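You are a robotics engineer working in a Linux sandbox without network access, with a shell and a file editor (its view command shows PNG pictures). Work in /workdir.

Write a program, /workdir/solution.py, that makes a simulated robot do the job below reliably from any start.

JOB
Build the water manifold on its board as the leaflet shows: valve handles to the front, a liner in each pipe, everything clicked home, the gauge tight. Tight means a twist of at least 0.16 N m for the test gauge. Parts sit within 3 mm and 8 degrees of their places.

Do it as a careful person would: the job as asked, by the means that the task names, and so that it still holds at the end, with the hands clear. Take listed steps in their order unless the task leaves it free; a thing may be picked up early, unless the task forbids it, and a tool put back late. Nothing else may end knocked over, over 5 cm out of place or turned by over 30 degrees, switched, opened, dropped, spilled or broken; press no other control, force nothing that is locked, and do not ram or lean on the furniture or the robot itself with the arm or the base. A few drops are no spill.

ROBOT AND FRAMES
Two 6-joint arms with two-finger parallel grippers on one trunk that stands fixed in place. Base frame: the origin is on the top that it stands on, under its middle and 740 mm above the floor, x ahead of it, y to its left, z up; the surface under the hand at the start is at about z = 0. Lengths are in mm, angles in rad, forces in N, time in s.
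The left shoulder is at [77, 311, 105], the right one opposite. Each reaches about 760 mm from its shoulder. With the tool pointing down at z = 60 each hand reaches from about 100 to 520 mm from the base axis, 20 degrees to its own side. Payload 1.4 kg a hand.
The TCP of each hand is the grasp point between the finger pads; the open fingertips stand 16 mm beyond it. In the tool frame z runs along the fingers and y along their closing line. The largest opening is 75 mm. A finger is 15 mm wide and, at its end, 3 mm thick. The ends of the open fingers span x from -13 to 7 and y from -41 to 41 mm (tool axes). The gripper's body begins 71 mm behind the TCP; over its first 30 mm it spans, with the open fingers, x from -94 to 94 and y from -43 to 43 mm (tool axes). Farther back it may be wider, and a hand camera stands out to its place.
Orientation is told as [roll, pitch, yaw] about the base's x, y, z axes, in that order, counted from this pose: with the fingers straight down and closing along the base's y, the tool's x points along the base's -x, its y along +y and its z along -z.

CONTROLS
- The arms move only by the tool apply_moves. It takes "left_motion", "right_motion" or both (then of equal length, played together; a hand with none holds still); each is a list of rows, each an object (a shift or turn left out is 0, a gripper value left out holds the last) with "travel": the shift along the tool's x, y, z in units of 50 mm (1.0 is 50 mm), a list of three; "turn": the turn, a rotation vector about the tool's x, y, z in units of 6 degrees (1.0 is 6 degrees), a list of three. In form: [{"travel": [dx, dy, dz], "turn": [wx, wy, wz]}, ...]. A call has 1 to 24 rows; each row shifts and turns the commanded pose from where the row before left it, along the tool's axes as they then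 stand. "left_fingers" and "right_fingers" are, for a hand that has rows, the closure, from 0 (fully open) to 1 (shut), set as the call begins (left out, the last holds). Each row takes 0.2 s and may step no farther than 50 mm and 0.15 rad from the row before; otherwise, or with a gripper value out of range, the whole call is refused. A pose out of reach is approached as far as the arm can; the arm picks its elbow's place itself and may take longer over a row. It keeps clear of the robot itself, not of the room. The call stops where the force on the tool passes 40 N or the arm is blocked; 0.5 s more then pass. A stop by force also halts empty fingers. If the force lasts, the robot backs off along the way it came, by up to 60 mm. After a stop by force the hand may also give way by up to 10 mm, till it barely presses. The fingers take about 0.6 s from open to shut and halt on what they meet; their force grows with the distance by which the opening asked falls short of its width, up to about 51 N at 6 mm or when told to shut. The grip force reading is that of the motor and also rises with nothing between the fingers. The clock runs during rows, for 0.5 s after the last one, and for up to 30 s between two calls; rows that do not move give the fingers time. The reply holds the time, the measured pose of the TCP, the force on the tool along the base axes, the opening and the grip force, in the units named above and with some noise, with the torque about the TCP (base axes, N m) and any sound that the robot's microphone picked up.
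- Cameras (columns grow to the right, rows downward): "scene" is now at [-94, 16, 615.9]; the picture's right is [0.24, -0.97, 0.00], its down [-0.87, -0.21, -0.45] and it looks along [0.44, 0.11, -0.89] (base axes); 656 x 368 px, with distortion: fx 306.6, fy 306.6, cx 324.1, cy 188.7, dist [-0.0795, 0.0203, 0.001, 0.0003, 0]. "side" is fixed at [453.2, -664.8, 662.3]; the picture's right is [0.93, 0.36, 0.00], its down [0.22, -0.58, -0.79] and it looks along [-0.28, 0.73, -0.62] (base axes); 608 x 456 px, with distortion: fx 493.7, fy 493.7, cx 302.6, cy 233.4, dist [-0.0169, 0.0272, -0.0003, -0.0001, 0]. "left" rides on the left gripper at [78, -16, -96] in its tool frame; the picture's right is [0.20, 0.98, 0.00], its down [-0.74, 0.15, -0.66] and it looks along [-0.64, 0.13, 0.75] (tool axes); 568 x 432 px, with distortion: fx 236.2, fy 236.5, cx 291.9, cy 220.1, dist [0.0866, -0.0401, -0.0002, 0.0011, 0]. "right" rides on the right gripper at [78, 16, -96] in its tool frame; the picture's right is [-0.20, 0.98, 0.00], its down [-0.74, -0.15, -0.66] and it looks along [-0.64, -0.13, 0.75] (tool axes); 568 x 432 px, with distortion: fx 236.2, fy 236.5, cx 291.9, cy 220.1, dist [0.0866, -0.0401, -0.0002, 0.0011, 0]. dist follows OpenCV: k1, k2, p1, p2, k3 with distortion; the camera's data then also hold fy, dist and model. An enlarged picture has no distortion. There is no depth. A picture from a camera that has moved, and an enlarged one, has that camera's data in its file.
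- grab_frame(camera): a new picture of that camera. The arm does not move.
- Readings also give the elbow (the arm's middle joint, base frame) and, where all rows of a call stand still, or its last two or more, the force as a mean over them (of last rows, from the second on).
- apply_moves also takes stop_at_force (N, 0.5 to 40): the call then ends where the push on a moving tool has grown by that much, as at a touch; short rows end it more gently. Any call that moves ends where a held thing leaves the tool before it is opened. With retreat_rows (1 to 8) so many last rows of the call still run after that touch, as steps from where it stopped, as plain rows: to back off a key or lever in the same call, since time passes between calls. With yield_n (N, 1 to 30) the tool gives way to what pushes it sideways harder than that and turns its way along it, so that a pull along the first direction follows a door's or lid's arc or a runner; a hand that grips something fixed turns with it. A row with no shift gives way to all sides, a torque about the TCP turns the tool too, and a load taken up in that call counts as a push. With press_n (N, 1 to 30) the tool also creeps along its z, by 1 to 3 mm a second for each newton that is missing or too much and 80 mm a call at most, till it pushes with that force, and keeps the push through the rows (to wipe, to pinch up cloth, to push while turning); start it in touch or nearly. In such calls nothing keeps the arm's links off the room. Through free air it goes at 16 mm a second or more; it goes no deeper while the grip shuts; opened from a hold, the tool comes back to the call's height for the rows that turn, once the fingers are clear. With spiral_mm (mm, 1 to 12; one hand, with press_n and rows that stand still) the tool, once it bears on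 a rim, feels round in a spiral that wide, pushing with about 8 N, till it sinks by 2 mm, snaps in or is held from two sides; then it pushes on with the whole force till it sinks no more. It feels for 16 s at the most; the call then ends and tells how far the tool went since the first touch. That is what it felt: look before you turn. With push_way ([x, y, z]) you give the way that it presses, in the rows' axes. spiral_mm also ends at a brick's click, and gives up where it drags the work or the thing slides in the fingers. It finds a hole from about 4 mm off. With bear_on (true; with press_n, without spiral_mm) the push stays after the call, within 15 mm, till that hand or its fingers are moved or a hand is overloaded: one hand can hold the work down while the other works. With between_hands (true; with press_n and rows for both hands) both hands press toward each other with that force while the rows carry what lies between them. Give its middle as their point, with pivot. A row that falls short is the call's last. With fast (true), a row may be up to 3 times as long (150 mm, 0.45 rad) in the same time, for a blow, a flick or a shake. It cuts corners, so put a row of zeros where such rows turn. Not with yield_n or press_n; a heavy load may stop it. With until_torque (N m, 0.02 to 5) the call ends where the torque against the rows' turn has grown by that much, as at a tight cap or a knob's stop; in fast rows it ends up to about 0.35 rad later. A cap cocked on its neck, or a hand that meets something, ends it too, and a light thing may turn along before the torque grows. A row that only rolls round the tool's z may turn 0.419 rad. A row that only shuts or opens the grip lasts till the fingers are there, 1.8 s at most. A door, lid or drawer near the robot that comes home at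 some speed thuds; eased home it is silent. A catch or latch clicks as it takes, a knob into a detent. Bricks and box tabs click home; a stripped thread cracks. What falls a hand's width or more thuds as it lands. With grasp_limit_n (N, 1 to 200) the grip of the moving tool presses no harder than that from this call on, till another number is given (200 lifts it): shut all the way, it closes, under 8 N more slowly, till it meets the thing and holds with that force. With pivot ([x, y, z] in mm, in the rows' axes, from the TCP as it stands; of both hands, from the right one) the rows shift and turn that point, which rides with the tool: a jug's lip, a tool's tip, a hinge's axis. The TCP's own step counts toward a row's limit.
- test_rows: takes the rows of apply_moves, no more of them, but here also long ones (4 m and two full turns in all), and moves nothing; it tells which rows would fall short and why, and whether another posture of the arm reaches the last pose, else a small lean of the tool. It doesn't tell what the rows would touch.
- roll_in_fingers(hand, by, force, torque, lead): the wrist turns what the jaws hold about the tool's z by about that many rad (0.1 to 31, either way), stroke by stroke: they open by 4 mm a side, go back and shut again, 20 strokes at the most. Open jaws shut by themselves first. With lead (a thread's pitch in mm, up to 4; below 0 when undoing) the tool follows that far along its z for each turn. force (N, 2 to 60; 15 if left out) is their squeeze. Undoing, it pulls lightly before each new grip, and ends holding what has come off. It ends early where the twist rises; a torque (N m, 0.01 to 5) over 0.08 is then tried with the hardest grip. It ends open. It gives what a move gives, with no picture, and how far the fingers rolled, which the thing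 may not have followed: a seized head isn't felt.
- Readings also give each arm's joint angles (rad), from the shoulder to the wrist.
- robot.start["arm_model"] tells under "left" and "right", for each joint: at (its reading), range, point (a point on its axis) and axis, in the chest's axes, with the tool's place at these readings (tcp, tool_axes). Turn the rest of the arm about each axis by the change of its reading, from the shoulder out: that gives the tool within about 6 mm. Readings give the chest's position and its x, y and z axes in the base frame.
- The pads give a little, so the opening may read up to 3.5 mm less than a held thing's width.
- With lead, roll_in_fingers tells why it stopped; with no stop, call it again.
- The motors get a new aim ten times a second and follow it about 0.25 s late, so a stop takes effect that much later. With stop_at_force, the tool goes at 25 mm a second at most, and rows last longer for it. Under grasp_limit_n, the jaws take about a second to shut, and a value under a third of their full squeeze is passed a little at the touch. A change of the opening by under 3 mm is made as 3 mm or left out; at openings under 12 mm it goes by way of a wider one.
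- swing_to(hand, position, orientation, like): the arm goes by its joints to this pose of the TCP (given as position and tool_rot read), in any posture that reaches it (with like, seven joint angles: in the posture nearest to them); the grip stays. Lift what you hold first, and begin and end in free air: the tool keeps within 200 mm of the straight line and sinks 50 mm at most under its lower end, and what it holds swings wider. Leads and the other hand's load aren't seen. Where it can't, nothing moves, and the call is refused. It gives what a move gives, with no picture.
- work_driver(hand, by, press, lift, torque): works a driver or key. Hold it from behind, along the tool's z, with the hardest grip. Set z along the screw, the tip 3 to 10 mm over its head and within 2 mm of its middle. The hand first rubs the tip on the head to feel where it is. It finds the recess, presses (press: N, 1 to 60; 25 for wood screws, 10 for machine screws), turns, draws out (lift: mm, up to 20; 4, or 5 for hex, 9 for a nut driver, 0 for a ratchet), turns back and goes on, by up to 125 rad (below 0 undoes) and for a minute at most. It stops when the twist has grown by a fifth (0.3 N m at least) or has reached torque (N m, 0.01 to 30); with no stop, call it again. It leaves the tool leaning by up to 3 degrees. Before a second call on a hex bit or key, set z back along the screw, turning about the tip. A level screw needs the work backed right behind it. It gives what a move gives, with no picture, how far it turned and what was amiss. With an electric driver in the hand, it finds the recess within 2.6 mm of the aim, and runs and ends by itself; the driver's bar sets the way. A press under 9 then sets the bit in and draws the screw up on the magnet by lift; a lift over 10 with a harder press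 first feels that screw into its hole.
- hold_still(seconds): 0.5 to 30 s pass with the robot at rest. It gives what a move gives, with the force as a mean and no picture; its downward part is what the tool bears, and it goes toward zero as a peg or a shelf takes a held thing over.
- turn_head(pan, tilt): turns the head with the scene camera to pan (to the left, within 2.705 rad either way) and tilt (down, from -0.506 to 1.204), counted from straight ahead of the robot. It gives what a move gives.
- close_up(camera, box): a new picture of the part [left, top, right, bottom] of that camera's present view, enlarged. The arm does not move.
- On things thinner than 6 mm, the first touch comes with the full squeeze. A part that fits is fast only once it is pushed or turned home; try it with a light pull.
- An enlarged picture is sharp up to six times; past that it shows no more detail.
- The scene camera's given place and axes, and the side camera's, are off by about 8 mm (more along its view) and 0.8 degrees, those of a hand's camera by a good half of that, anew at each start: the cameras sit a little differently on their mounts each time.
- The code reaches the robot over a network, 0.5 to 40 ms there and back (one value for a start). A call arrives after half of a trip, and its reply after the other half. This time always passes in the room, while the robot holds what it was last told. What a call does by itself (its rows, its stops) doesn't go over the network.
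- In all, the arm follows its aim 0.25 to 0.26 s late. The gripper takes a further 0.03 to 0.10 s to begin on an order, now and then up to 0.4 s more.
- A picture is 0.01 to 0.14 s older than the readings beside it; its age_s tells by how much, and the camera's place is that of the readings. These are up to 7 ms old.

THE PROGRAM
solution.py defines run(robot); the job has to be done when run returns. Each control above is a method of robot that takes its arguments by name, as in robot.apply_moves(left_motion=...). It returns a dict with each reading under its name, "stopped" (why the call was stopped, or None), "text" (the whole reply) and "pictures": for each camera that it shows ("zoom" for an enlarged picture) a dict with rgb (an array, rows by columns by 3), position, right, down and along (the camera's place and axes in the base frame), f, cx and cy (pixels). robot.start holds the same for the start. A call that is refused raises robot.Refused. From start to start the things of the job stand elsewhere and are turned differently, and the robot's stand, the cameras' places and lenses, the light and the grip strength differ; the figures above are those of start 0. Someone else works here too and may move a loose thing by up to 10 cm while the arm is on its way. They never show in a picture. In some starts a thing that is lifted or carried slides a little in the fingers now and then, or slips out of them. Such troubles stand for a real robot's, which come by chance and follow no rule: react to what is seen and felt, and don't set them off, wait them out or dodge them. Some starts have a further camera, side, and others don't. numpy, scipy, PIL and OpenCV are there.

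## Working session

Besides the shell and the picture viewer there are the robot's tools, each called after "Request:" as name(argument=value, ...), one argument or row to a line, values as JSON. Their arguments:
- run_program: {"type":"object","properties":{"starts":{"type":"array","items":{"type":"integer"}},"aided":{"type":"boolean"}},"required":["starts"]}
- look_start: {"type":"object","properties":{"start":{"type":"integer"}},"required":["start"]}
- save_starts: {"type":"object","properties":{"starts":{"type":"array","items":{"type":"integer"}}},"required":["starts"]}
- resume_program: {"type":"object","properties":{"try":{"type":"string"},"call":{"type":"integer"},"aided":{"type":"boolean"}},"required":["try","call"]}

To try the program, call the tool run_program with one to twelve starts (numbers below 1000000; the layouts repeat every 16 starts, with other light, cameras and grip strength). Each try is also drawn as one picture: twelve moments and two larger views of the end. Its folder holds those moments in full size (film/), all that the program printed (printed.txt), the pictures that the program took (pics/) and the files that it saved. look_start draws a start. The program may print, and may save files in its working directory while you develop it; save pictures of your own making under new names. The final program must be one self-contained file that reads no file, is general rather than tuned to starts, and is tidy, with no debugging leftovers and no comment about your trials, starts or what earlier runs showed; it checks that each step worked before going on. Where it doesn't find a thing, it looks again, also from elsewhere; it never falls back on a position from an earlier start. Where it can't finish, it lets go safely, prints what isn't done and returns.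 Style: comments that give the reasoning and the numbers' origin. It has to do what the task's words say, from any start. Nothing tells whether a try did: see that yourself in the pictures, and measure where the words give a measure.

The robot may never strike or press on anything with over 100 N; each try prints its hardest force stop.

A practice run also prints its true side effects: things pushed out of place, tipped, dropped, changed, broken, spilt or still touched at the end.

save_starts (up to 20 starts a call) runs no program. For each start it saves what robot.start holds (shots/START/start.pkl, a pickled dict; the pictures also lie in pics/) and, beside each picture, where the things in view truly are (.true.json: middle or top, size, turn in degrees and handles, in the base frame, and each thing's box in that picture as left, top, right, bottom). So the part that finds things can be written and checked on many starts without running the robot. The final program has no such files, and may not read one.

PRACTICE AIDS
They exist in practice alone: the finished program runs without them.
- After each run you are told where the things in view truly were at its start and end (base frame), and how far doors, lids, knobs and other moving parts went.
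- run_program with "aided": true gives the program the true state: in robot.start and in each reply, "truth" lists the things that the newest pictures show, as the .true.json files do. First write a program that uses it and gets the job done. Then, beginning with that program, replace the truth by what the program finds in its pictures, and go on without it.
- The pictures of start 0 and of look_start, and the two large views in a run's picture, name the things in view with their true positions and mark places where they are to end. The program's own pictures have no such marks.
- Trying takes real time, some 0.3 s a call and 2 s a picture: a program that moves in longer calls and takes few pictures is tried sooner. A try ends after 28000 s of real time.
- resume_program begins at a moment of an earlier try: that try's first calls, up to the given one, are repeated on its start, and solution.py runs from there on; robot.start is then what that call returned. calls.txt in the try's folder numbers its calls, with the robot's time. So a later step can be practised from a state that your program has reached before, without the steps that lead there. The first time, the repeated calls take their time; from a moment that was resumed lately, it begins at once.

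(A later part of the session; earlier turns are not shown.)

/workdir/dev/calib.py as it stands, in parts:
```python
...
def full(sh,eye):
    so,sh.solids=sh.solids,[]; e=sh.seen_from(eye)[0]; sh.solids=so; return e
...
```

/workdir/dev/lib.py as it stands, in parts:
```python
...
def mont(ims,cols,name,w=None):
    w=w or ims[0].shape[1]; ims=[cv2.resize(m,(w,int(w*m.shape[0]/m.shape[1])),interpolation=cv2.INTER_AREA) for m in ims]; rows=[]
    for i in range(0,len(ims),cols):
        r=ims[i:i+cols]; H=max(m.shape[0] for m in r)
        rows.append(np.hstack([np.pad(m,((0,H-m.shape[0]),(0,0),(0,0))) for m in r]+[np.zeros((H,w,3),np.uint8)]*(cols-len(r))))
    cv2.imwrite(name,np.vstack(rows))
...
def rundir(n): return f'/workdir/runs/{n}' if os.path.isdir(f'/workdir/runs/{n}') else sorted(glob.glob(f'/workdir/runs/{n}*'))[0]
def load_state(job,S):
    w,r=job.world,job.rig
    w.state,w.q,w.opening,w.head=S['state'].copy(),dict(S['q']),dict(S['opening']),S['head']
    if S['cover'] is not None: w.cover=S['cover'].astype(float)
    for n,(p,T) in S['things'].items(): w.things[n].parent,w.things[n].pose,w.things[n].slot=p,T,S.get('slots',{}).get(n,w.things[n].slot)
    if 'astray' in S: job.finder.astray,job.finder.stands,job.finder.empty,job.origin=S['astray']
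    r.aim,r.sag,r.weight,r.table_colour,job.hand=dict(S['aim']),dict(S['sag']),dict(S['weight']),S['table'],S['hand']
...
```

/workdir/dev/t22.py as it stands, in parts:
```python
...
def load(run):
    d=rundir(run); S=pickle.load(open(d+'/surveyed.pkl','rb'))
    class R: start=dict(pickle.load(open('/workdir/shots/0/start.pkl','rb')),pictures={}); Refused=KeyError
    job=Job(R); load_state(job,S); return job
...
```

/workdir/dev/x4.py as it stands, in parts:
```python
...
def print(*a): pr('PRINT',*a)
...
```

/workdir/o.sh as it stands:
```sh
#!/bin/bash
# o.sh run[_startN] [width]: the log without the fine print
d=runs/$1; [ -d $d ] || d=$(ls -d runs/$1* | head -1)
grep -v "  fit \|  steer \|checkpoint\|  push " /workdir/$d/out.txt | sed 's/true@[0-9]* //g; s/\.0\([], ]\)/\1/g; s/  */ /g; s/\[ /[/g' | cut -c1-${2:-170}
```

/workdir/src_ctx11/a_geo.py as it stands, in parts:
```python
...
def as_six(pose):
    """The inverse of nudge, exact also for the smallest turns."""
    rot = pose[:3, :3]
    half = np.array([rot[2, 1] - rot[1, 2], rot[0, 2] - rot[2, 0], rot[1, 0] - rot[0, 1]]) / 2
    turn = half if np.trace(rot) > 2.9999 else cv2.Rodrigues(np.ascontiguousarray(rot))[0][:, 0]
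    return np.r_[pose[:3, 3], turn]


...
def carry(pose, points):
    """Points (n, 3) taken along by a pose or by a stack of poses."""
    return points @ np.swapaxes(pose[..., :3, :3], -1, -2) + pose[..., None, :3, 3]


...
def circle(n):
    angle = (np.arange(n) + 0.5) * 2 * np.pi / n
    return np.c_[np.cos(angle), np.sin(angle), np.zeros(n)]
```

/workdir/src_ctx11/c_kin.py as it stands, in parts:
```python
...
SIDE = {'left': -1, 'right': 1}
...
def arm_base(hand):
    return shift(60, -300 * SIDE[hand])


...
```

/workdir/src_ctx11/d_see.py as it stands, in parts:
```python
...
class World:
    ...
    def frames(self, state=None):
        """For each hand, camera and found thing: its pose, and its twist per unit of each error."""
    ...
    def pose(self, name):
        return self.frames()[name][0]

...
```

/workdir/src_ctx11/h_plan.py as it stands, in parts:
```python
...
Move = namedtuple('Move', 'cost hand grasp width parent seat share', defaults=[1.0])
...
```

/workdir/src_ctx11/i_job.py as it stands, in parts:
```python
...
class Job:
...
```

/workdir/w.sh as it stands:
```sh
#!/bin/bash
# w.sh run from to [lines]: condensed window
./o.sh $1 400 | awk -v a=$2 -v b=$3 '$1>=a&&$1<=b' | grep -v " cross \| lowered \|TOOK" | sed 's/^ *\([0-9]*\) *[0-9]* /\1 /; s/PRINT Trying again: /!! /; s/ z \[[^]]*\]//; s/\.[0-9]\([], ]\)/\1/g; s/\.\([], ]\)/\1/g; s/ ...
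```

```bash
cd /workdir && ./w.sh 042_start32 240 330 22; echo; ./w.sh 042_start32 1880 1970 20; ls runs/042_start32 | grep "^state" | tr '\n' ' ' | sed 's/state_//g; s/.pkl//g' | cut -c1-900
```

```text
249 HOME gauge off [0 -0 0 0 3 -0 ] [255, 257, 81] yaw 179 tilt 0 est [255 254 81]
249 plan red valve left 0.44 pitch 0 bar [264, 380, 33] yaw -116 tilt 0 est [264 376 32]
251 plan red valve left 0.49 pitch 0 bar [264, 380, 33] yaw -116 tilt 0 est [264 376 33 ]
257 DROP red valve from [269 374 61]
260 !! the red valve slipped out of the fingers.
262 plan red valve left 0.46 pitch 0 bar [282, 422, 12] yaw 154 tilt 90 est [264 376 33 ]
266 !! no grasp takes the red valve to its place.
268 plan red valve left 0.05 pitch 90 table [282, 422, 12] yaw 154 tilt 90 est [285 420 8]
271 !! no grasp takes the red valve to its place.
273 plan red valve left 0.05 pitch 91 table [282, 422, 12] yaw 154 tilt 90 est [283 419 12]
276 !! no grasp takes the red valve to its place.
278 plan red valve left 0.05 pitch 90 table [282, 422, 12] yaw 154 tilt 90 est [283 419 12]
281 !! no grasp takes the red valve to its place.
283 plan red valve left 0.05 pitch 91 table [282, 422, 12] yaw 154 tilt 90 est [283 419 12]
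286 !! no grasp takes the red valve to its place.
288 plan red valve left 0.05 pitch 91 table [282, 422, 12] yaw 154 tilt 90 est [282 419 12]
291 !! no grasp takes the red valve to its place.
293 plan red valve left 0.05 pitch 90 table [282, 422, 12] yaw 154 tilt 90 est [282 420 12 ]
296 !! no grasp takes the red valve to its place.
298 plan red valve left 0.05 pitch 91 table [282, 422, 12] yaw 154 tilt 90 est [283 420 12]
301 !! no grasp takes the red valve to its place.
303 plan red valve left 0.05 pitch 91 table [282, 422, 12] yaw 154 tilt 90 est [282 420 12]

1884 looked again blue cap False
1884 !! the blue cap is not to be found.
1884 FAILED blue cap the blue cap could not be fitted
1884 plan white cap left 2.89 pitch 25 white pipe 
1888 plan white cap left 2.10 pitch 25 white pipe 
1895 picked white cap width 23 
1896 DROP white cap from [276 14 220]
1897 >> heard: thud
1899 !! the white cap slipped out of the fingers.
1901 plan white cap left 4.49 pitch 30 white pipe 
1905 !! no grasp takes the white cap to its place.
1907 plan white cap left 0.07 pitch 91 table 
1910 !! no grasp takes the white cap to its place.
1912 plan white cap left 0.07 pitch 92 table 
1915 !! no grasp takes the white cap to its place.
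1917 plan white cap left 0.07 pitch 92 table 
1920 !! no grasp takes the white cap to its place.
1922 plan white cap left 0.07 pitch 91 table 
1925 !! no grasp takes the white cap to its place.
1927 plan white cap left 0.07 pitch 91 table 
013 023 048 056 069 075 098 1014 1023 1029 1056 1087 1112 1135 1148 1154 1163 1182 120 1207 1225 1238 1250 1270 1283 1289 1316 133 1347 1375 1392 1406 1412 144 1441 1465 1542 1592 1628 1637 1664 169 1690 1728 1750 1780 180 1895 1901 1907 1912 1917 1922 1927 1932 1937 1942 1947 1952 1957 1962 1967 1980 2014 2131 2271 2397 2465 249 2605 262 268 273 2736 278 2802 2804 2806 2808 2810 2812 283 288 293 298 303 308 313 318 323 328 337 357 366 372 402 529 548 550 556 647 673 686 709 732 752 765 771 789 794 799 804 809 814 819 824 829 847 874 897 920 946 955 979 988 
```

```bash
cd /workdir && cat dev/lib.py | cut -c1-220; cat dev/ed.py; cat src/a_geo.py | sed -n 1,262p | grep -n "^def \|^class \|    def " 
```

```text
import glob,pickle,json,time,sys,os
for _f in sorted(glob.glob('/workdir/src/*.py')): exec(compile(open(_f).read(),_f,'exec'))
np.set_printoptions(precision=3,suppress=True,linewidth=170)
def draw(view,rgb,samples,hit=None,sc=1.6,extra=None):
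    m=cv2.resize(np.ascontiguousarray(rgb[:,:,::-1]),None,fx=sc,fy=sc,interpolation=cv2.INTER_CUBIC)
    def dot(p,c,r=14):
        if abs(p).max()<5000: cv2.circle(m,tuple(int(a) for a in ((p+.5)*sc-.5)*16),r,c,-1,cv2.LINE_AA,4)
    if samples is not None:
        for i,p in enumerate(samples.pixels): dot(p,(0,255,0) if hit is None or hit[i] else (255,0,255))
    if extra is not None:
        for p in extra: dot(p,(255,255,0))
    return m
def head_pose(pic):
    A=np.array([pic['right'],pic['down'],pic['along']],float); u,_,v=np.linalg.svd(A); T=shift(*pic['position']); T[:3,:3]=(u@v).T; return T
def truth(s):
    T={}
    for f in sorted(glob.glob(f'/workdir/shots/{s}/pics/*.true.json')):
        for t in json.load(open(f))['things']: T[(t['name'],tuple(t['centre']))]=t
    return list(T.values())
def mont(ims,cols,name,w=None):
    w=w or ims[0].shape[1]; ims=[cv2.resize(m,(w,int(w*m.shape[0]/m.shape[1])),interpolation=cv2.INTER_AREA) for m in ims]; rows=[]
    for i in range(0,len(ims),cols):
        r=ims[i:i+cols]; H=max(m.shape[0] for m in r)
        rows.append(np.hstack([np.pad(m,((0,H-m.shape[0]),(0,0),(0,0))) for m in r]+[np.zeros((H,w,3),np.uint8)]*(cols-len(r))))
    cv2.imwrite(name,np.vstack(rows))
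def load_log(d):
    L=[]
    with open(os.path.join(d,'log.pkl'),'rb') as f:
        while True:
            try: L.append(pickle.load(f))
            except EOFError: return L
def unpack(r):
    r=dict(r)
    if r.get('pictures'): r['pictures']={c:dict(p,rgb=cv2.imdecode(p['rgb'],1)) for c,p in r['pictures'].items()}
    return r
class Replay:
    Refused=Exception
    def __init__(s,d): s.L=load_log(d); s.start=unpack(s.L[0][2]); s.i=0
    def __getattr__(s,name):
        def f(**k):
            j=s.i+1
            while j<len(s.L) and s.L[j][0]!=name and name!='apply_moves': j+=1
            if j<len(s.L) and s.L[j][0]==name: s.i=j
            return unpack(s.L[s.i][2])
        return f
_V=View
class View(_V):
    def __init__(s,c,p,t): _V.__init__(s,c,p,t); s.table=t; s.raw=p['rgb']
def rundir(n): return f'/workdir/runs/{n}' if os.path.isdir(f'/workdir/runs/{n}') else sorted(glob.glob(f'/workdir/runs/{n}*'))[0]
def load_state(job,S):
    w,r=job.world,job.rig
    w.state,w.q,w.opening,w.head=S['state'].copy(),dict(S['q']),dict(S['opening']),S['head']
    if S['cover'] is not None: w.cover=S['cover'].astype(float)
    for n,(p,T) in S['things'].items(): w.things[n].parent,w.things[n].pose,w.things[n].slot=p,T,S.get('slots',{}).get(n,w.things[n].slot)
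    if 'astray' in S: job.finder.astray,job.finder.stands,job.finder.empty,job.origin=S['astray']
    r.aim,r.sag,r.weight,r.table_colour,job.hand=dict(S['aim']),dict(S['sag']),dict(S['weight']),S['table'],S['hand']
def load_all(f):
    L=[]
    with open(f,'rb') as f:
        while True:
            try: L.append(pickle.load(f))
            except EOFError: return L
def job_at(run,n):
    d=rundir(run); L=load_log(d)
    class R: start=dict(unpack(L[0][2]),pictures={}); Refused=KeyError
    job=Job(R); S=pickle.load(open(f'{d}/state_{n:03d}.pkl','rb')); load_state(job,S); return job,S,L
def table(c):
    for p,row in zip(PITCHES,c):
        if np.isfinite(row).any(): print('%4d'%p,' '.join('%3.1f'%min(v,9.9) if np.isfinite(v) else ' . ' for v in row))
def view_at(run,n,first=0,tag='before'):
    d=rundir(run); L=load_log(d)
    class R: start=dict(unpack(L[0][2]),pictures={}); Refused=KeyError
    job=Job(R); V=[v for v in load_all(d+'/views.pkl') if v[1]==n and v[0]=='before'][0]; S=V[3]; load_state(job,S)
    r=unpack(L[S['i']][2]); p=r['pictures'].get('zoom') or r['pictures'][V[2]]
    return job,View(V[2],p,job.rig.table_colour[V[2]])
def crop(m,c,half,sc=1.6):
    c=(np.array(c)*sc).astype(int); h=int(half*sc); return cv2.getRectSubPix(m,(2*h,2*h),tuple(float(a) for a in c))
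_LOGS={}
def pic(run,n):
    if run not in _LOGS: _LOGS[run]=load_log(rundir(run))
    p=unpack(_LOGS[run][n][2])['pictures']; return (p.get('zoom') or list(p.values())[0])
def bgr(p): return np.ascontiguousarray(p['rgb'][:,:,::-1])
def _p(f): return '/workdir/'+f if '.' in f else '/workdir/src/'+f+'.py'
def sub(f,a,b,n=1):
    f=_p(f); s=open(f).read(); assert s.count(a)>=1,(f,a); open(f,'w').write(s.replace(a,b) if n==0 else s.replace(a,b,n))
def between(f,a,b,new):
    f=_p(f); s=open(f).read(); i=s.index(a); j=s.index(b,i) if b else len(s); open(f,'w').write(s[:i]+new+s[j:])
20:class Trouble(Exception):
24:class Slip(Trouble):
32:def spin(axis, angle):
44:def shift(x=0.0, y=0.0, z=0.0):
52:def nudge(six):
59:def as_six(pose):
67:def inverse(pose):
75:def carry(pose, points):
80:def twist_map(pose):
89:def length(vectors):
93:def unit(vectors):
97:def wrap(angle):
101:def heading(pose):
105:def lean(pose):
114:class Solid:
115:    def __init__(self, corners):
123:    def hides(self, eye, points, grow):
139:    def skin(self, spacing):
150:class Shape:
153:    def __init__(self, step, is_round=False):
162:    def solid(self, corners):
165:    def box(self, xs, ys, zs):
168:    def edge(self, points, directions):
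173:    def lines(self, *corners):
179:    def ring(self, radius, z, at=(0, 0)):
183:    def frame(self, xs, ys, z):
186:    def paint(self, colour, points):
190:    def patch(self, colour, xs, ys, zs, counts):
195:    def block(self, xs, ys, zs, foot=True):
204:    def tube(self, radius, zs, colour=None, at=(0, 0), top_radius=None):
217:    def hides(self, eye, points, grow):
223:    def seen_from(self, eye):
239:    def corners(self):
242:    def middle(self):
245:    def grounded(self, turns):
253:    def skin(self, spacing):
259:def circle(n):
```

```bash
cd /workdir && cat >> dev/lib.py <<'EOF'
def state_at(run,n):
    class R: start=dict(pickle.load(open('/workdir/shots/0/start.pkl','rb')),pictures={}); Refused=KeyError
    job=Job(R); S=pickle.load(open(f'{rundir(run)}/state_{n:03d}.pkl','rb')); load_state(job,S)
    if S.get('move'): job.move=Move(*S['move'])
    job.fast=set(S.get('fast',())); job.done=list(S.get('done_list',()))
    return job,S
def topview(job,centre,half=130,sc=2.2,extra=()):
    w=job.world; F=w.frames(); n=int(2*half*sc); m=np.full((n,n,3),90,np.uint8)
    col=dict(red=(40,40,220),blue=(220,90,40),white=(240,240,240),orange=(30,140,250))
    px=lambda P: np.int32(np.c_[(centre[1]-P[:,1]+half)*sc,(centre[0]-P[:,0]+half)*sc]*16)
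    S=[(carry(F[k][0],s.corners),k) for k,t in w.things.items() if k in F and t.slot and k!='leaflet' for s in t.shape.solids]
    for P,k in sorted(S,key=lambda e:e[0][:,2].max()):
        h=cv2.convexHull(px(P)); cv2.fillConvexPoly(m,h,col.get(k.split()[0],(110,150,170)),cv2.LINE_AA,4); cv2.polylines(m,[h],True,(0,0,0),1,cv2.LINE_AA,4)
    for P in extra: cv2.polylines(m,[cv2.convexHull(px(P))],True,(0,255,0),1,cv2.LINE_AA,4)
    for h in SIDE: cv2.circle(m,tuple(int(a) for a in px(arm_base(h)[None,:3,3])[0]),int(52*sc*16),(20,20,20),2,cv2.LINE_AA,4)
    return m
EOF
cat > dev/t60.py <<'EOF'
exec(open('/workdir/dev/lib.py').read())
ims=[]
for n,name in ((278,'red valve'),(1917,'white cap')):
    job,S=state_at('042_start32',n); w=job.world
    print(name,w.things[name].parent, as_six(w.pose(name)) if w.things[name].parent else None)
    ims.append(topview(job,w.pose(name)[:2,3]))
import glob
for n in (275,1914):
    f=[g for g in sorted(glob.glob('runs/042_start32/fit_*.jpg')) if abs(int(g.split('_')[-1][:-4])-n)<=1]; print(f); ims.append(cv2.imread(f[0]))
mont(ims,2,'tmp_a.png',560)
EOF
export OMP_NUM_THREADS=1; python3 dev/t60.py
```

```text
red valve table [273.885 387.471  14.115  -1.589   0.198  -0.518]
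white cap table [344.392  43.48   12.781   0.232   1.585  -0.223]
['runs/042_start32/fit_275.jpg', 'runs/042_start32/fit_276.jpg']
['runs/042_start32/fit_1914.jpg', 'runs/042_start32/fit_1915.jpg']
```

View /workdir/tmp_a.png

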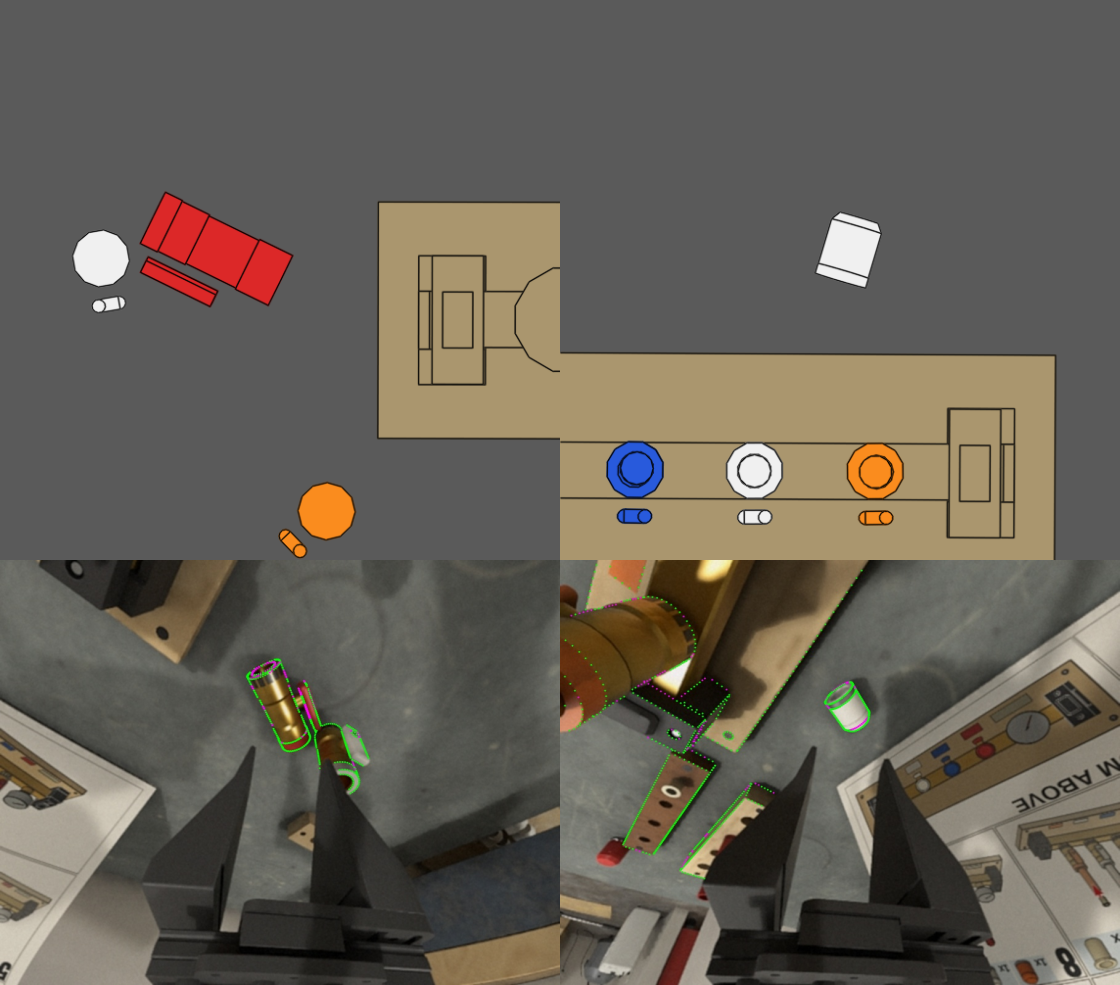

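```bash
cd /workdir && ./w.sh 042_start32 1405 1700 46 110
```

```text
1406 picked blue cap width 23 
1407 DROP blue cap from [127 -133 130]
1408 >> heard: thud, thud
1410 !! the blue cap slipped out of the fingers.
1412 plan blue cap left 2.64 pitch 25 blue pipe 
1425 looked again blue cap ('table', [250.74, -123.93, 6.63, 0.81, 0.04, -2.61]
1425 plan blue cap left 2.87 pitch 20 blue pipe 
1430 plan blue cap left 20.40 pitch 105 table 
1433 plan blue cap left 3.33 pitch 25 blue pipe 
1436 plan blue cap left 22.05 pitch 115 table 
1439 !! no grasp takes the blue cap to its place.
1441 plan blue cap right 0.05 pitch 83 table 
1448 plan blue cap left 4.69 pitch 20 blue pipe 
1455 plan blue cap left 2.30 pitch 15 blue pipe 
1458 plan blue cap left 2.11 pitch 20 blue pipe 
1465 picked blue cap width 23 
1467 sight off [-1 -7 44 37 80 -10] 
1469 sight off [-0 -1 27 2 20 2 ] 
1474 sight off [0 -0 21 2 -31 -1] 
1478 sight off [-0 2 26 -0 -13 4] 
1483 sight off [-0 -0 21 5 -30 -1] 
1485 sight off [-0 -0 26 -4 8 -3] 
1494 sight off [1 -0 21 6 -30 2] 
1496 sight off [0 1 24 -2 11 4] 
1505 sight off [-2 0 21 3 -33 -2] 
1507 sight off [0 1 24 -2 -6 -4 ] 
1512 sight off [1 -0 20 4 -25 2] 
1514 sight off [-2 -1 27 -7 -29 2 ] 
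1521 sight off [-1 -0 20 6 -35 -1] 
1523 sight off [0 2 26 -3 8 -1] 
1531 sight off [0 0 20 1 -24 2] 
1534 sight off [-0 -1 27 -5 5 2] 
1541 sight off [-0 -0 20 2 -22 0] 
1541 !! the blue cap does not enter its seat.
1544 sight off [-0 -2 49 3 -148 -0] 
1546 sight off [-0 -0 27 -5 191 4] 
1551 sight off [-0 -0 18 5 -22 -4] 
1560 pressed 0
1562 >> heard: thud
1565 NOT HOME blue cap 
1574 looked again blue cap ('table', [108.67, 184 , 33.66, 0 , 3 , 0.04]
1574 plan blue cap left 0.06 pitch 177 table 
1579 plan blue cap right 24.58 pitch 130 table 
1587 plan blue cap right 23.02 pitch 135 table 
1589 >> right hand out of reach, approached as far as the arm can: row 3 (row 3: the arm would meet the robot'
1589 !! the right arm was stopped.
```

```bash
cd /workdir && cat > dev/fits.py <<'EOF'
exec(open('/workdir/dev/lib.py').read())
run=sys.argv[1]; ns=[int(a) for a in sys.argv[4:]]; ims=[]
for n in ns:
    f=f'{rundir(run)}/fit_{n:03d}.jpg'
    if os.path.exists(f):
        m=cv2.imread(f); cv2.putText(m,str(n),(10,40),0,1.3,(0,255,255),3); ims.append(m)
mont(ims,int(sys.argv[2]),'tmp_a.png',int(sys.argv[3]))
EOF
ls runs/042_start32 | grep "fit_14[2-7]" | tr '\n' ' '; export OMP_NUM_THREADS=1; python3 dev/fits.py 042_start32 4 330 1430 1433 1436 1439 1447 1448 1455 1458 1465 1467 1469 1474
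```

```text
fit_1420.jpg fit_1421.jpg fit_1429.jpg fit_1430.jpg fit_1432.jpg fit_1433.jpg fit_1435.jpg fit_1436.jpg fit_1438.jpg fit_1439.jpg fit_144.jpg fit_1447.jpg fit_1448.jpg fit_1454.jpg fit_1455.jpg fit_1457.jpg fit_1458.jpg fit_1465.jpg fit_1467.jpg fit_1469.jpg fit_147.jpg fit_1470.jpg fit_1474.jpg fit_1478.jpg fit_1479.jpg 
```

View /workdir/tmp_a.png

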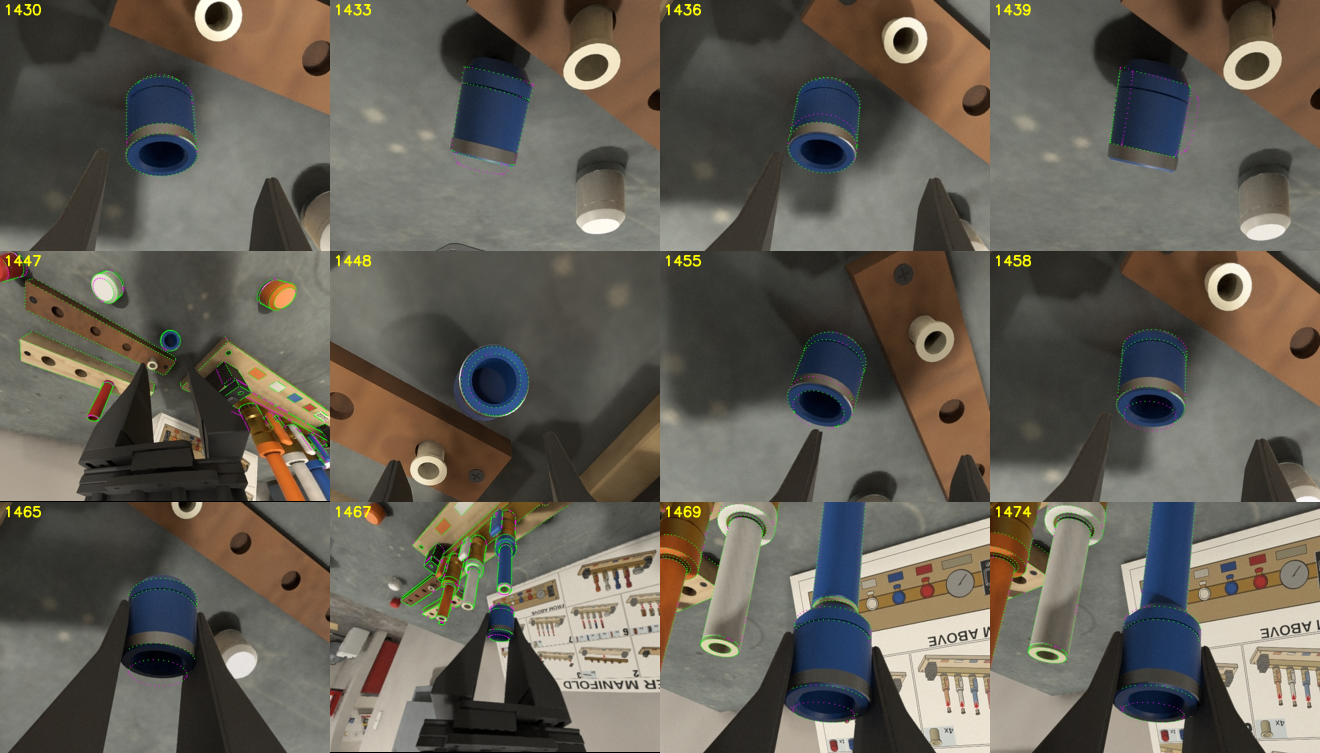

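```bash
cd /workdir && ./w.sh 042_start32 1968 2140 32 110; echo; ./w.sh 042_start35 55 200 30 135
```

```text
1969 plan orange cap left 1.38 pitch 15 orange pipe 
1975 DROP orange cap from [138 -54 61]
1978 !! the orange cap slipped out of the fingers.
1980 plan orange cap left 1.37 pitch 15 orange pipe 
1994 looked again orange cap ('table', [177 , 28.38, -9.05, -0.49, 0.08, 1.81]
1994 plan orange cap right 0.09 pitch 25 table 
1999 plan orange cap left 9.71 pitch 55 orange pipe 
2007 plan orange cap left 9.16 pitch 60 orange pipe 
2014 picked orange cap width 24 
2016 sight off [-0 -1 48 7 18 -0] 
2019 sight off [-1 0 26 4 -5 5] 
2026 sight off [2 -0 20 -1 -15 -2] 
2028 sight off [-0 -0 25 10 -6 0] 
2033 sight off [0 -0 16 -5 -2 -5] 
2041 NOT HOME orange cap off [-0 -0 1 0 8 -0 ] 
2041 plan orange cap left 6.74 pitch 50 orange pipe 
2052 looked again orange cap ('table', [407.21, 20.93, 10.32, -0.98, 0.46, 2.36]
2052 plan orange cap left 8.86 pitch 15 table 
2066 looked again orange cap ('table', [324.23, 30.42, 28.32, 0 , 2.92, -0.02]
2066 plan orange cap left 0.11 pitch 167 table 
2079 looked again orange cap ('table', [369.56, 19.63, 33.83, -1.35, 0.45, 2.26]
2079 plan orange cap left 0.09 pitch 62 table 
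2091 looked again orange cap ('table', [407.26, 21.14, 10 , -0.97, 0.45, 2.37]
2091 plan orange cap left 8.91 pitch 15 table 
2110 looked again orange cap ('table', [257.74, 424.43, 43.78, 0 , 1.34, -0.36]
2110 plan orange cap left 5.26 pitch 45 orange pipe 
2114 plan orange cap left 23.17 pitch 125 table 
2125 looked again orange cap ('table', [363.12, 28.26, 65 , 0.62, 2.39, -0.06]
2125 plan orange cap left 0.04 pitch 142 table 
2128 !! the orange cap cannot be made out.

57 picked first clamp width 23 
58 DROP first clamp from [285 332 104]
61 !! the first clamp slipped out of the fingers.
63 plan first clamp left 0.93 pitch 0 board [298, 372, 14] yaw 171 tilt 162 est [250 309 64]
67 plan first clamp left 0.79 pitch 0 board [298, 372, 14] yaw 171 tilt 162 est [239 307 66]
71 !! the fingers did not close on the first clamp.
73 plan first clamp left 3.01 pitch 25 board [298, 372, 14] yaw 171 tilt 162 est [239 307 66]
76 plan first clamp left 13.06 pitch 70 table [298, 372, 14] yaw 171 tilt 162 est [220 307 85]
88 looked again first clamp ('table', [292.75, 370.83, 12.51, -0.22, 0.23, 1.41]
88 plan first clamp left 0.05 pitch 17 table [298, 372, 14] yaw 171 tilt 162 est [293 373 20]
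92 !! no grasp takes the first clamp to its place.
94 plan first clamp left 0.05 pitch 101 table [298, 372, 14] yaw 171 tilt 162 est [280 360 34]
97 plan first clamp left 12.83 pitch 65 table [298, 372, 14] yaw 171 tilt 162 est [226 313 85]
100 plan first clamp left 24.43 pitch 115 table [298, 372, 14] yaw 171 tilt 162 est [246 354 21 ]
103 plan first clamp left 33.30 pitch 165 table [298, 372, 14] yaw 171 tilt 162 est [293 372 14]
115 looked again first clamp ('table', [250.81, 327.76, 75.34, 2.98, 0.49, -0.83]
115 plan first clamp left 0.01 pitch 149 table [298, 372, 14] yaw 171 tilt 162 est [246 327 68 ]
119 plan first clamp left 7.10 pitch 15 table [298, 372, 14] yaw 171 tilt 162 est [294 374 18]
131 looked again first clamp ('table', [256.14, 330.46, 84.65, -2.49, -0.46, 1.75]
131 plan first clamp left 0.03 pitch 111 table [298, 372, 14] yaw 171 tilt 162 est [248 329 81]
135 !! no grasp takes the first clamp to its place.
137 plan first clamp left 0.05 pitch 80 table [298, 372, 14] yaw 171 tilt 162 est [275 362 33]
140 plan first clamp left 1.84 pitch 10 board [298, 372, 14] yaw 171 tilt 162 est [247 314 69]
152 looked again first clamp ('table', [280.39, 344.35, 32.28, -0.58, 0.58, 1 ]
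152 plan first clamp left 0.05 pitch 45 table [298, 372, 14] yaw 171 tilt 162 est [281 350 38]
156 !! no grasp takes the first clamp to its place.
158 plan first clamp left 0.05 pitch 157 table [425, 405, 9] yaw -65 tilt 0 est [398 400 21]
161 plan first clamp left 1.70 pitch 15 board [425, 405, 9] yaw -65 tilt 0 est [410 403 36 ]
165 !! the fingers did not close on the first clamp.
167 plan first clamp left 5.14 pitch 15 board [425, 405, 9] yaw -65 tilt 0 est [410 403 36 ]
```

```bash
cd /workdir && export OMP_NUM_THREADS=1; ls runs/042_start32 | grep "fit_\(199\|20[0-5]\)[0-9]" | tr '\n' ' '; grep -n "^20[34][0-9] " runs/042_start32/out.txt | grep -v "  fit" | cut -c1-150 | head -20; python3 dev/fits.py 042_start32 4 330 1999 2007 2014 2019 2026 2028 2033 2041; cp tmp_a.png tmp_b.png;  ls runs/042_start35 | grep "fit_\(0[6-9]\|1[0-2]\)[0-9].jpg" | tr '\n' ' '; python3 dev/fits.py 042_start35 4 330 66 67 75 76 91 92 96 97 99 100 102 103; python3 -c "
import cv2,numpy as np
cv2.imwrite('tmp_a.png',np.vstack([cv2.imread('tmp_b.png'),cv2.imread('tmp_a.png')]))"
```

```text
fit_1990.jpg fit_1993.jpg fit_1998.jpg fit_1999.jpg fit_2006.jpg fit_2007.jpg fit_2014.jpg fit_2016.jpg fit_2019.jpg fit_2020.jpg fit_2026.jpg fit_2028.jpg fit_2029.jpg fit_2033.jpg fit_2041.jpg fit_2043.jpg fit_2046.jpg fit_2047.jpg fit_2048.jpg fit_2056.jpg 4989:2033 4275 sight off [ 0.9 -0.1 16.  -5.2 -2.6 -5.6] hold [2.7 0.6 0.1 0.2 0.2 0.1] 
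4990:2036 4279 lowered off [  1.7  -0.3   3.2   2.3 -16.6   1.4]
4992:2041 4283 NOT HOME orange cap off [-0.1 -0.   1.4  0.4  8.5 -0. ] 
4993:2041 4283 plan orange cap left 6.74 pitch 50 orange pipe 
fit_066.jpg fit_067.jpg fit_075.jpg fit_076.jpg fit_078.jpg fit_082.jpg fit_083.jpg fit_084.jpg fit_091.jpg fit_092.jpg fit_096.jpg fit_097.jpg fit_099.jpg fit_100.jpg fit_102.jpg fit_103.jpg fit_105.jpg fit_109.jpg fit_110.jpg fit_111.jpg fit_112.jpg fit_118.jpg fit_119.jpg fit_121.jpg fit_125.jpg fit_126.jpg fit_127.jpg 
```

View /workdir/tmp_a.png

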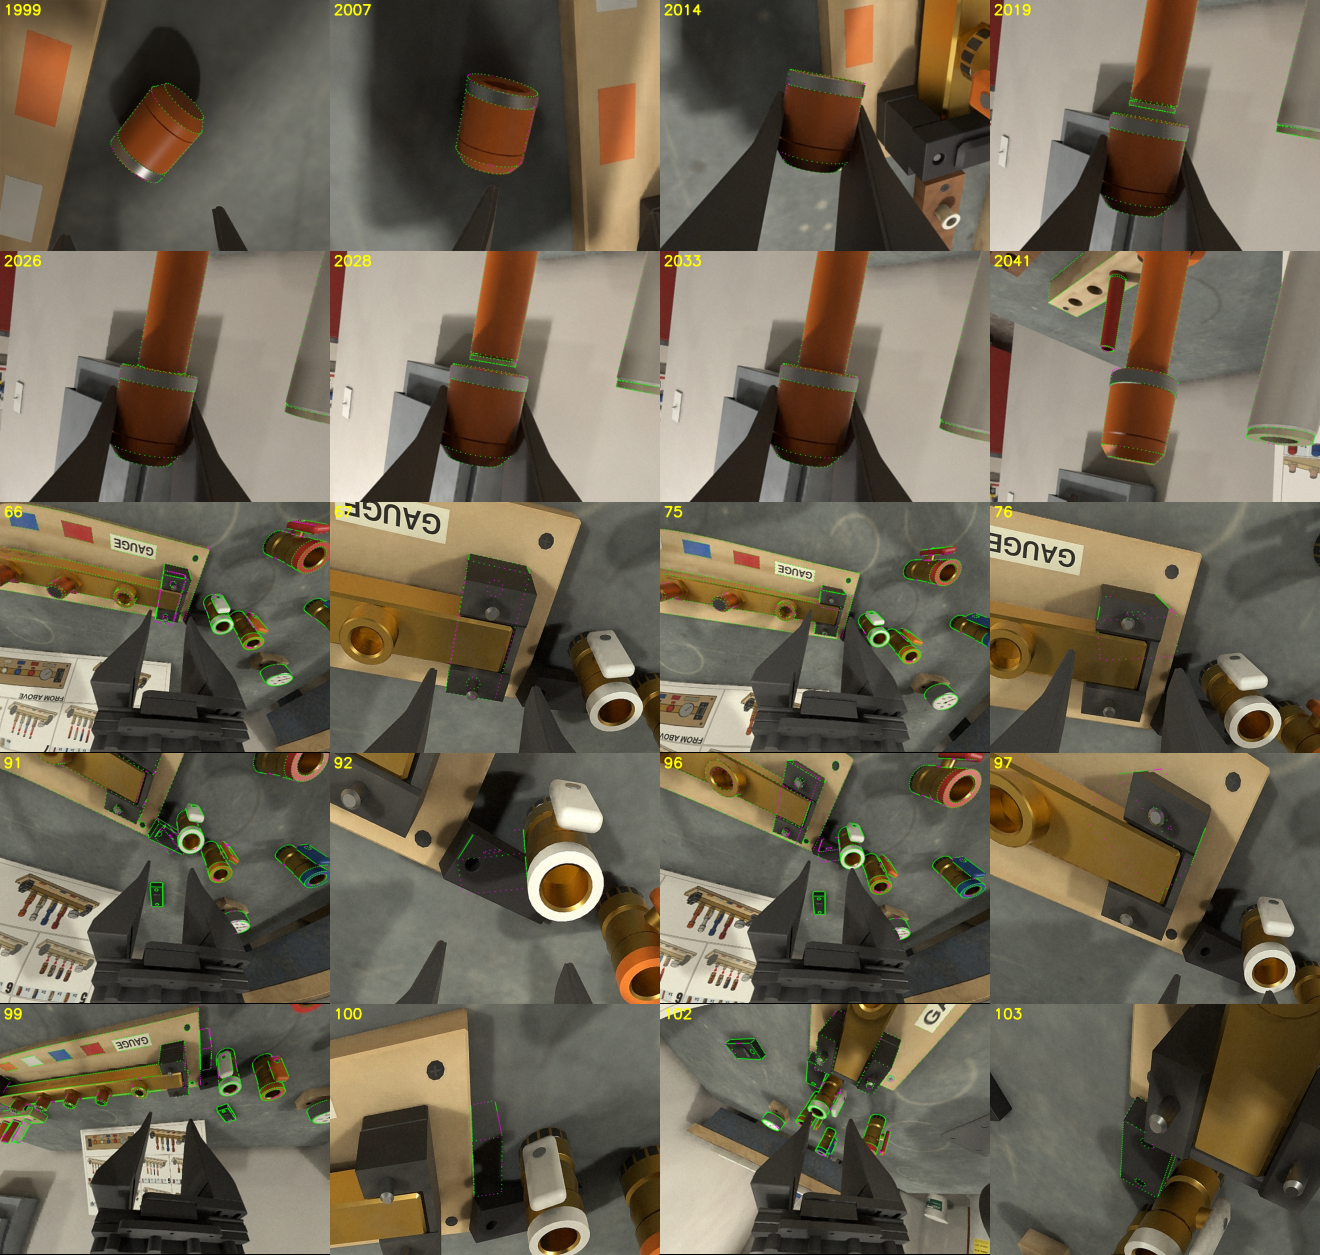

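```bash
cd /workdir && grep "^204[1-4] " runs/042_start32/out.txt | grep "orange cap" | sed 's/^\([0-9]*\) *[0-9]* *fit [a-z]* strain/\1/; s/.*\(^[0-9]* [0-9.]*\) .*orange cap/\1/' | cut -c1-60 | tr '\n' ';' | cut -c1-900; echo; for n in 66 67 76 92 97 100 103; do grep "^ *$n " runs/042_start35/out.txt | grep "fit.*first clamp" | sed 's/^ *\([0-9]*\) *[0-9]* *fit [a-z]* strain \([0-9.]*\).*first clamp \([0-9/]*\).*/\3@\2/' | tr '\n' ' ' | sed "s/^/$n: /"; echo; done; sed -n 150,262p src/a_geo.py
```

```text
2041 4.7 95/89/74;2041 4283 off [-0.1 -0.   1.4  0.4  8.5 -0. ] ;2041 4283 left 6.74 pitch 50 orange pipe ;2043 6.1 100/80/60;2043 1.0 18/79/50;2043 3.0 71/63/10;2043 0.8 9/88/50;2043 1.8 100/90/69;

66: 100/41/41@2.5 100/52/51@4.1 83/59/59@4.1 
67: 81/38/81@0.9 100/55/66@0.9 82/30/36@2.8 87/53/76@1.0 75/44/47@2.9 65/39/97@2.8 72/21/58@2.7 50/34/66@2.6 32/24/19@2.8 90/27/69@0.6 71/49/63@3.7 
76: 74/24/18@2.9 85/55/92@0.8 84/34/79@2.5 45/51/72@3.2 63/38/69@1.4 87/49/81@1.1 59/47/83@1.9 87/50/81@0.9 48/30/81@1.5 62/36/55@2.4 86/52/57@3.3 
92: 93/73/84@2.0 48/58/67@2.0 60/64/95@2.0 39/35/90@2.3 45/54/97@2.2 58/40/94@2.6 75/36/84@2.1 51/38/79@2.6 74/41/94@2.2 70/29/91@2.5 19/30/95@2.7 
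97: 98/70/77@1.6 70/78/70@1.1 99/59/97@0.4 75/44/97@0.3 72/79/52@2.3 63/51/74@3.5 80/25/63@1.8 51/65/42@3.8 55/13/21@3.6 68/50/80@1.1 83/50/65@2.3 
100: 60/52/56@3.3 79/36/89@1.1 83/48/84@0.7 98/26/67@1.3 100/47/93@1.9 93/41/81@0.9 39/48/80@3.0 87/55/71@2.1 100/77/67@2.2 56/23/39@3.9 62/53/61@3.6 
103: 42/49/70@2.4 76/91/88@0.9 86/50/97@1.4 57/64/96@1.4 94/66/97@1.1 65/63/96@1.5 33/40/71@1.5 41/34/75@1.7 72/76/93@2.1 52/40/85@1.6 63/48/71@2.8 
class Shape:
    """A thing's model in its own frame, with its edges sampled `step` apart."""

    def __init__(self, step, is_round=False):
        self.step, self.is_round = step, is_round
        self.solids = []
        self.edges = np.zeros((0, 7))   # point, direction, number of the edge
        self.flanks = np.zeros((0, 6))  # point on a round solid's axis, radius, slope, number
        self.spots = np.zeros((0, 4))   # point, number of the colour
        self.count = 0
        self.skins = {}

    def solid(self, corners):
        self.solids.append(Solid(np.array(corners, float)))

    def box(self, xs, ys, zs):
        self.solid([(x, y, z) for x in xs for y in ys for z in zs])

    def edge(self, points, directions):
        rows = np.c_[points, directions, np.full(len(points), self.count)]
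        self.edges = np.vstack([self.edges, rows])
        self.count += 1

    def lines(self, *corners):
        corners = np.array(corners, float)
        for a, b in zip(corners, corners[1:]):
            n = max(2, int(length(b - a) / self.step))
            self.edge(a + np.outer((np.arange(n) + 1) / (n + 1), b - a), [unit(b - a)] * n)

    def ring(self, radius, z, at=(0, 0)):
        round_ = circle(max(10, int(2 * np.pi * radius / self.step)))
        self.edge(radius * round_ + [*at, z], np.cross(UP, round_))

    def frame(self, xs, ys, z):
        self.lines(*[(xs[i], ys[j], z) for i, j in ((0, 0), (1, 0), (1, 1), (0, 1), (0, 0))])

    def paint(self, colour, points):
        rows = np.c_[points, np.full(len(points), list(COLOURS).index(colour))]
        self.spots = np.vstack([self.spots, rows])

    def patch(self, colour, xs, ys, zs, counts):
        """Spots spread over a rectangle: so many along each axis."""
        axes = [lo + (hi - lo) * (np.arange(n) + 0.5) / n for (lo, hi), n in zip((xs, ys, zs), counts)]
        self.paint(colour, np.stack(np.meshgrid(*axes), -1).reshape(-1, 3))

    def block(self, xs, ys, zs, foot=True):
        """A box with its edges, those round its foot unless they are known not to show."""
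        self.box(xs, ys, zs)
        for z in zs[0 if foot else 1:]:
            self.frame(xs, ys, z)
        for x in xs:
            for y in ys:
                self.lines((x, y, zs[0]), (x, y, zs[1]))

    def tube(self, radius, zs, colour=None, at=(0, 0), top_radius=None):
        """An upright cylinder or cone, whose outline depends on where it is seen from."""
        slope = ((top_radius or radius) - radius) / (zs[1] - zs[0])
        self.solid(np.vstack([(radius + slope * (z - zs[0])) * circle(12) + [*at, z] for z in zs]))
        n = max(2, int((zs[1] - zs[0]) / self.step))
        z = np.linspace(*zs, n + 2)[1:-1]
        rows = [(*at, h, radius + slope * (h - zs[0]), slope, self.count) for h in z]
        self.flanks = np.vstack([self.flanks, rows])
        self.count += 2
        if colour:
            for h in np.linspace(*zs, int((zs[1] - zs[0]) / 12) + 3)[1:-1]:
                self.paint(colour, (radius + slope * (h - zs[0])) * circle(8) + [*at, h])

    def hides(self, eye, points, grow):
        hidden = np.zeros(len(points), bool)
        for solid in self.solids:
            hidden |= solid.hides(eye, points, grow)
        return hidden

    def seen_from(self, eye):
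        """The edge samples and the spots that the shape itself does not hide from the eye."""
        axis, (radius, slope, number) = self.flanks[:, :3], self.flanks[:, 3:].T
        sight = eye - axis
        cosine = (radius + slope * sight[:, 2]) / np.maximum(length(sight[:, :2]), 1e-6)
        edges = [self.edges]
        for side in (0, 1):
            angle = np.arctan2(sight[:, 1], sight[:, 0]) + (2 * side - 1) * np.arccos(np.clip(cosine, -1, 1))
            out = np.c_[np.cos(angle), np.sin(angle), 0 * angle]
            rows = np.c_[axis + radius[:, None] * out, unit(slope[:, None] * out + UP), number + side]
            edges.append(rows[abs(cosine) < 1])
        edges = np.vstack(edges)
        # The solids are shrunk a little, so that they do not hide what lies on their own faces.
        hidden = self.hides(eye, np.vstack([edges[:, :3], self.spots[:, :3]]), -0.15)
        return edges[~hidden[:len(edges)]], self.spots[~hidden[len(edges):]]

    def corners(self):
        return np.vstack([solid.corners for solid in self.solids])

    def middle(self):
        return (self.corners().min(0) + self.corners().max(0)) / 2

    def grounded(self, turns):
        """The poses with these turns in which the shape touches the table, its middle over the origin."""
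        poses = turns.copy()
        poses[..., :3, 3] = 0
        poses[..., :2, 3] = -carry(poses, self.middle()[None])[..., 0, :2]
        poses[..., 2, 3] = -carry(poses, self.corners())[..., 2].min(-1)
        return poses

    def skin(self, spacing):
        if spacing not in self.skins:
            self.skins[spacing] = np.vstack([solid.skin(spacing) for solid in self.solids])
        return self.skins[spacing]


def circle(n):
    angle = (np.arange(n) + 0.5) * 2 * np.pi / n
    return np.c_[np.cos(angle), np.sin(angle), np.zeros(n)]
```

```bash
cd /workdir && ./w.sh 042_start35 495 640 24 125; echo; ./w.sh 042_start35 1440 1600 26 125
```

```text
501 picked gauge width 48 
503 sight off [0 4 41 -51 52 2] [364, 252, 66] yaw -10 tilt 92 est [360 254 65 ]
514 plan gauge left 0.05 pitch 91 table [364, 247, 25] yaw -1 tilt 90 est [360 250 25]
526 looked again gauge ('table', [252.85, 252.67, 53.76, -2.65, -0.12, 1.62]
526 plan gauge left 0.11 pitch 117 table [364, 247, 25] yaw -1 tilt 90 est [233 252 43]
530 plan gauge right 9.27 pitch 40 table [364, 247, 25] yaw -1 tilt 90 est [364 248 22]
547 looked again gauge ('table', [254.83, 255.24, 51.24, -2.65, -0.12, 1.61]
547 plan gauge left 0.11 pitch 117 table [364, 247, 25] yaw -1 tilt 90 est [235 254 41]
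560 looked again gauge ('table', [230.18, 7.01, 77.85, -0.37, 1.72, 0.31]
560 plan gauge right 0.00 pitch 100 table [364, 247, 25] yaw -1 tilt 90 est [249 16 74 ]
560 !! the right arm has no free way.
562 plan gauge right 0.00 pitch 100 table [364, 247, 25] yaw -1 tilt 90 est [249 16 74 ]
562 !! the right arm has no free way.
564 plan gauge right 0.00 pitch 100 table [364, 247, 25] yaw -1 tilt 90 est [249 16 74 ]
577 looked again gauge ('table', [364.82, 272.35, 20.28, 1.21, 1.21, -1.21]
577 plan gauge left 0.05 pitch 90 table [364, 247, 25] yaw -1 tilt 90 est [364 250 20]
581 plan gauge left 7.48 pitch 50 table [364, 247, 25] yaw -1 tilt 90 est [362 248 23]
593 looked again gauge ('table', [253.21, 254.84, 53 , -2.65, -0.12, 1.62]
593 plan gauge left 0.11 pitch 117 table [364, 247, 25] yaw -1 tilt 90 est [233 254 42]
605 looked again gauge ('table', [233 , 271.55, 75.61, -0.96, 1.46, 0.87]
605 plan gauge left 0.01 pitch 96 table [364, 247, 25] yaw -1 tilt 90 est [242 291 73]
617 looked again gauge ('table', [364.79, 272.32, 20.42, 1.21, 1.21, -1.21]
617 plan gauge left 0.05 pitch 90 table [364, 247, 25] yaw -1 tilt 90 est [364 250 20]
621 plan gauge right 10.46 pitch 40 table [364, 247, 25] yaw -1 tilt 90 est [365 246 15]

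1449 picked white liner width 13 
1450 DROP white liner from [291 -184 107]
1451 >> heard: thud
1453 !! the white liner slipped out of the fingers.
1455 plan white liner left 2.63 pitch 30 white pipe [285, -253, 18] yaw -90 tilt 0 est [287 -210 17]
1469 looked again white liner ('table', [257.14, 271.86, 75.41, -0.64, 2.26, 0.24]
1469 plan white liner left 0.04 pitch 134 table [255, 197, 182] yaw -60 tilt 0 est [263 275 68]
1482 looked again white liner ('table', [287.31, -2.49, 43.74, -1.33, 2 , 0.66]
1482 plan white liner left 0.17 pitch 132 table [242, -161, 7] yaw -169 tilt 84 est [289 4 37]
1486 !! no grasp takes the white liner to its place.
1488 plan white liner left 0.42 pitch 78 table [242, -161, 7] yaw -169 tilt 84 est [282 7 39 ]
1500 looked again white liner ('table', [289.39, 239.26, 35 , -0.62, 2.26, 0.19]
1500 plan white liner left 0.18 pitch 134 table [255, 197, 182] yaw -60 tilt 0 est [295 242 28]
1513 looked again white liner ('table', [257.06, 271.54, 76 , -0.64, 2.26, 0.23]
1513 plan white liner left 0.04 pitch 134 table [255, 197, 182] yaw -60 tilt 0 est [263 275 69]
1526 looked again white liner ('table', [289.25, -4.21, 38.36, -1.21, 1.19, 1.23]
1526 plan white liner left 0.17 pitch 89 table [242, -161, 7] yaw -169 tilt 84 est [289 5 38]
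1530 !! no grasp takes the white liner to its place.
1532 plan white liner left 0.40 pitch 82 table [242, -161, 7] yaw -169 tilt 84 est [284 7 35]
1545 looked again white liner ('table', [289.32, 297.94, 36.19, 0 , 2.85, -0.09]
1545 plan white liner left 0.05 pitch 163 table [255, 197, 182] yaw -60 tilt 0 est [292 297 26]
1549 plan white liner left 4.60 pitch 40 white pipe [255, 197, 182] yaw -60 tilt 0 est [286 275 26]
1555 !! the fingers did not close on the white liner.
1557 plan white liner left 7.90 pitch 40 white pipe [255, 197, 182] yaw -60 tilt 0 est [286 275 26]
1560 plan white liner left 14.06 pitch 70 table [255, 197, 182] yaw -60 tilt 0 est [280 285 65]
1571 looked again white liner ('table', [288.01, 238.69, 37.55, -0.61, 2.32, 0.11]
```

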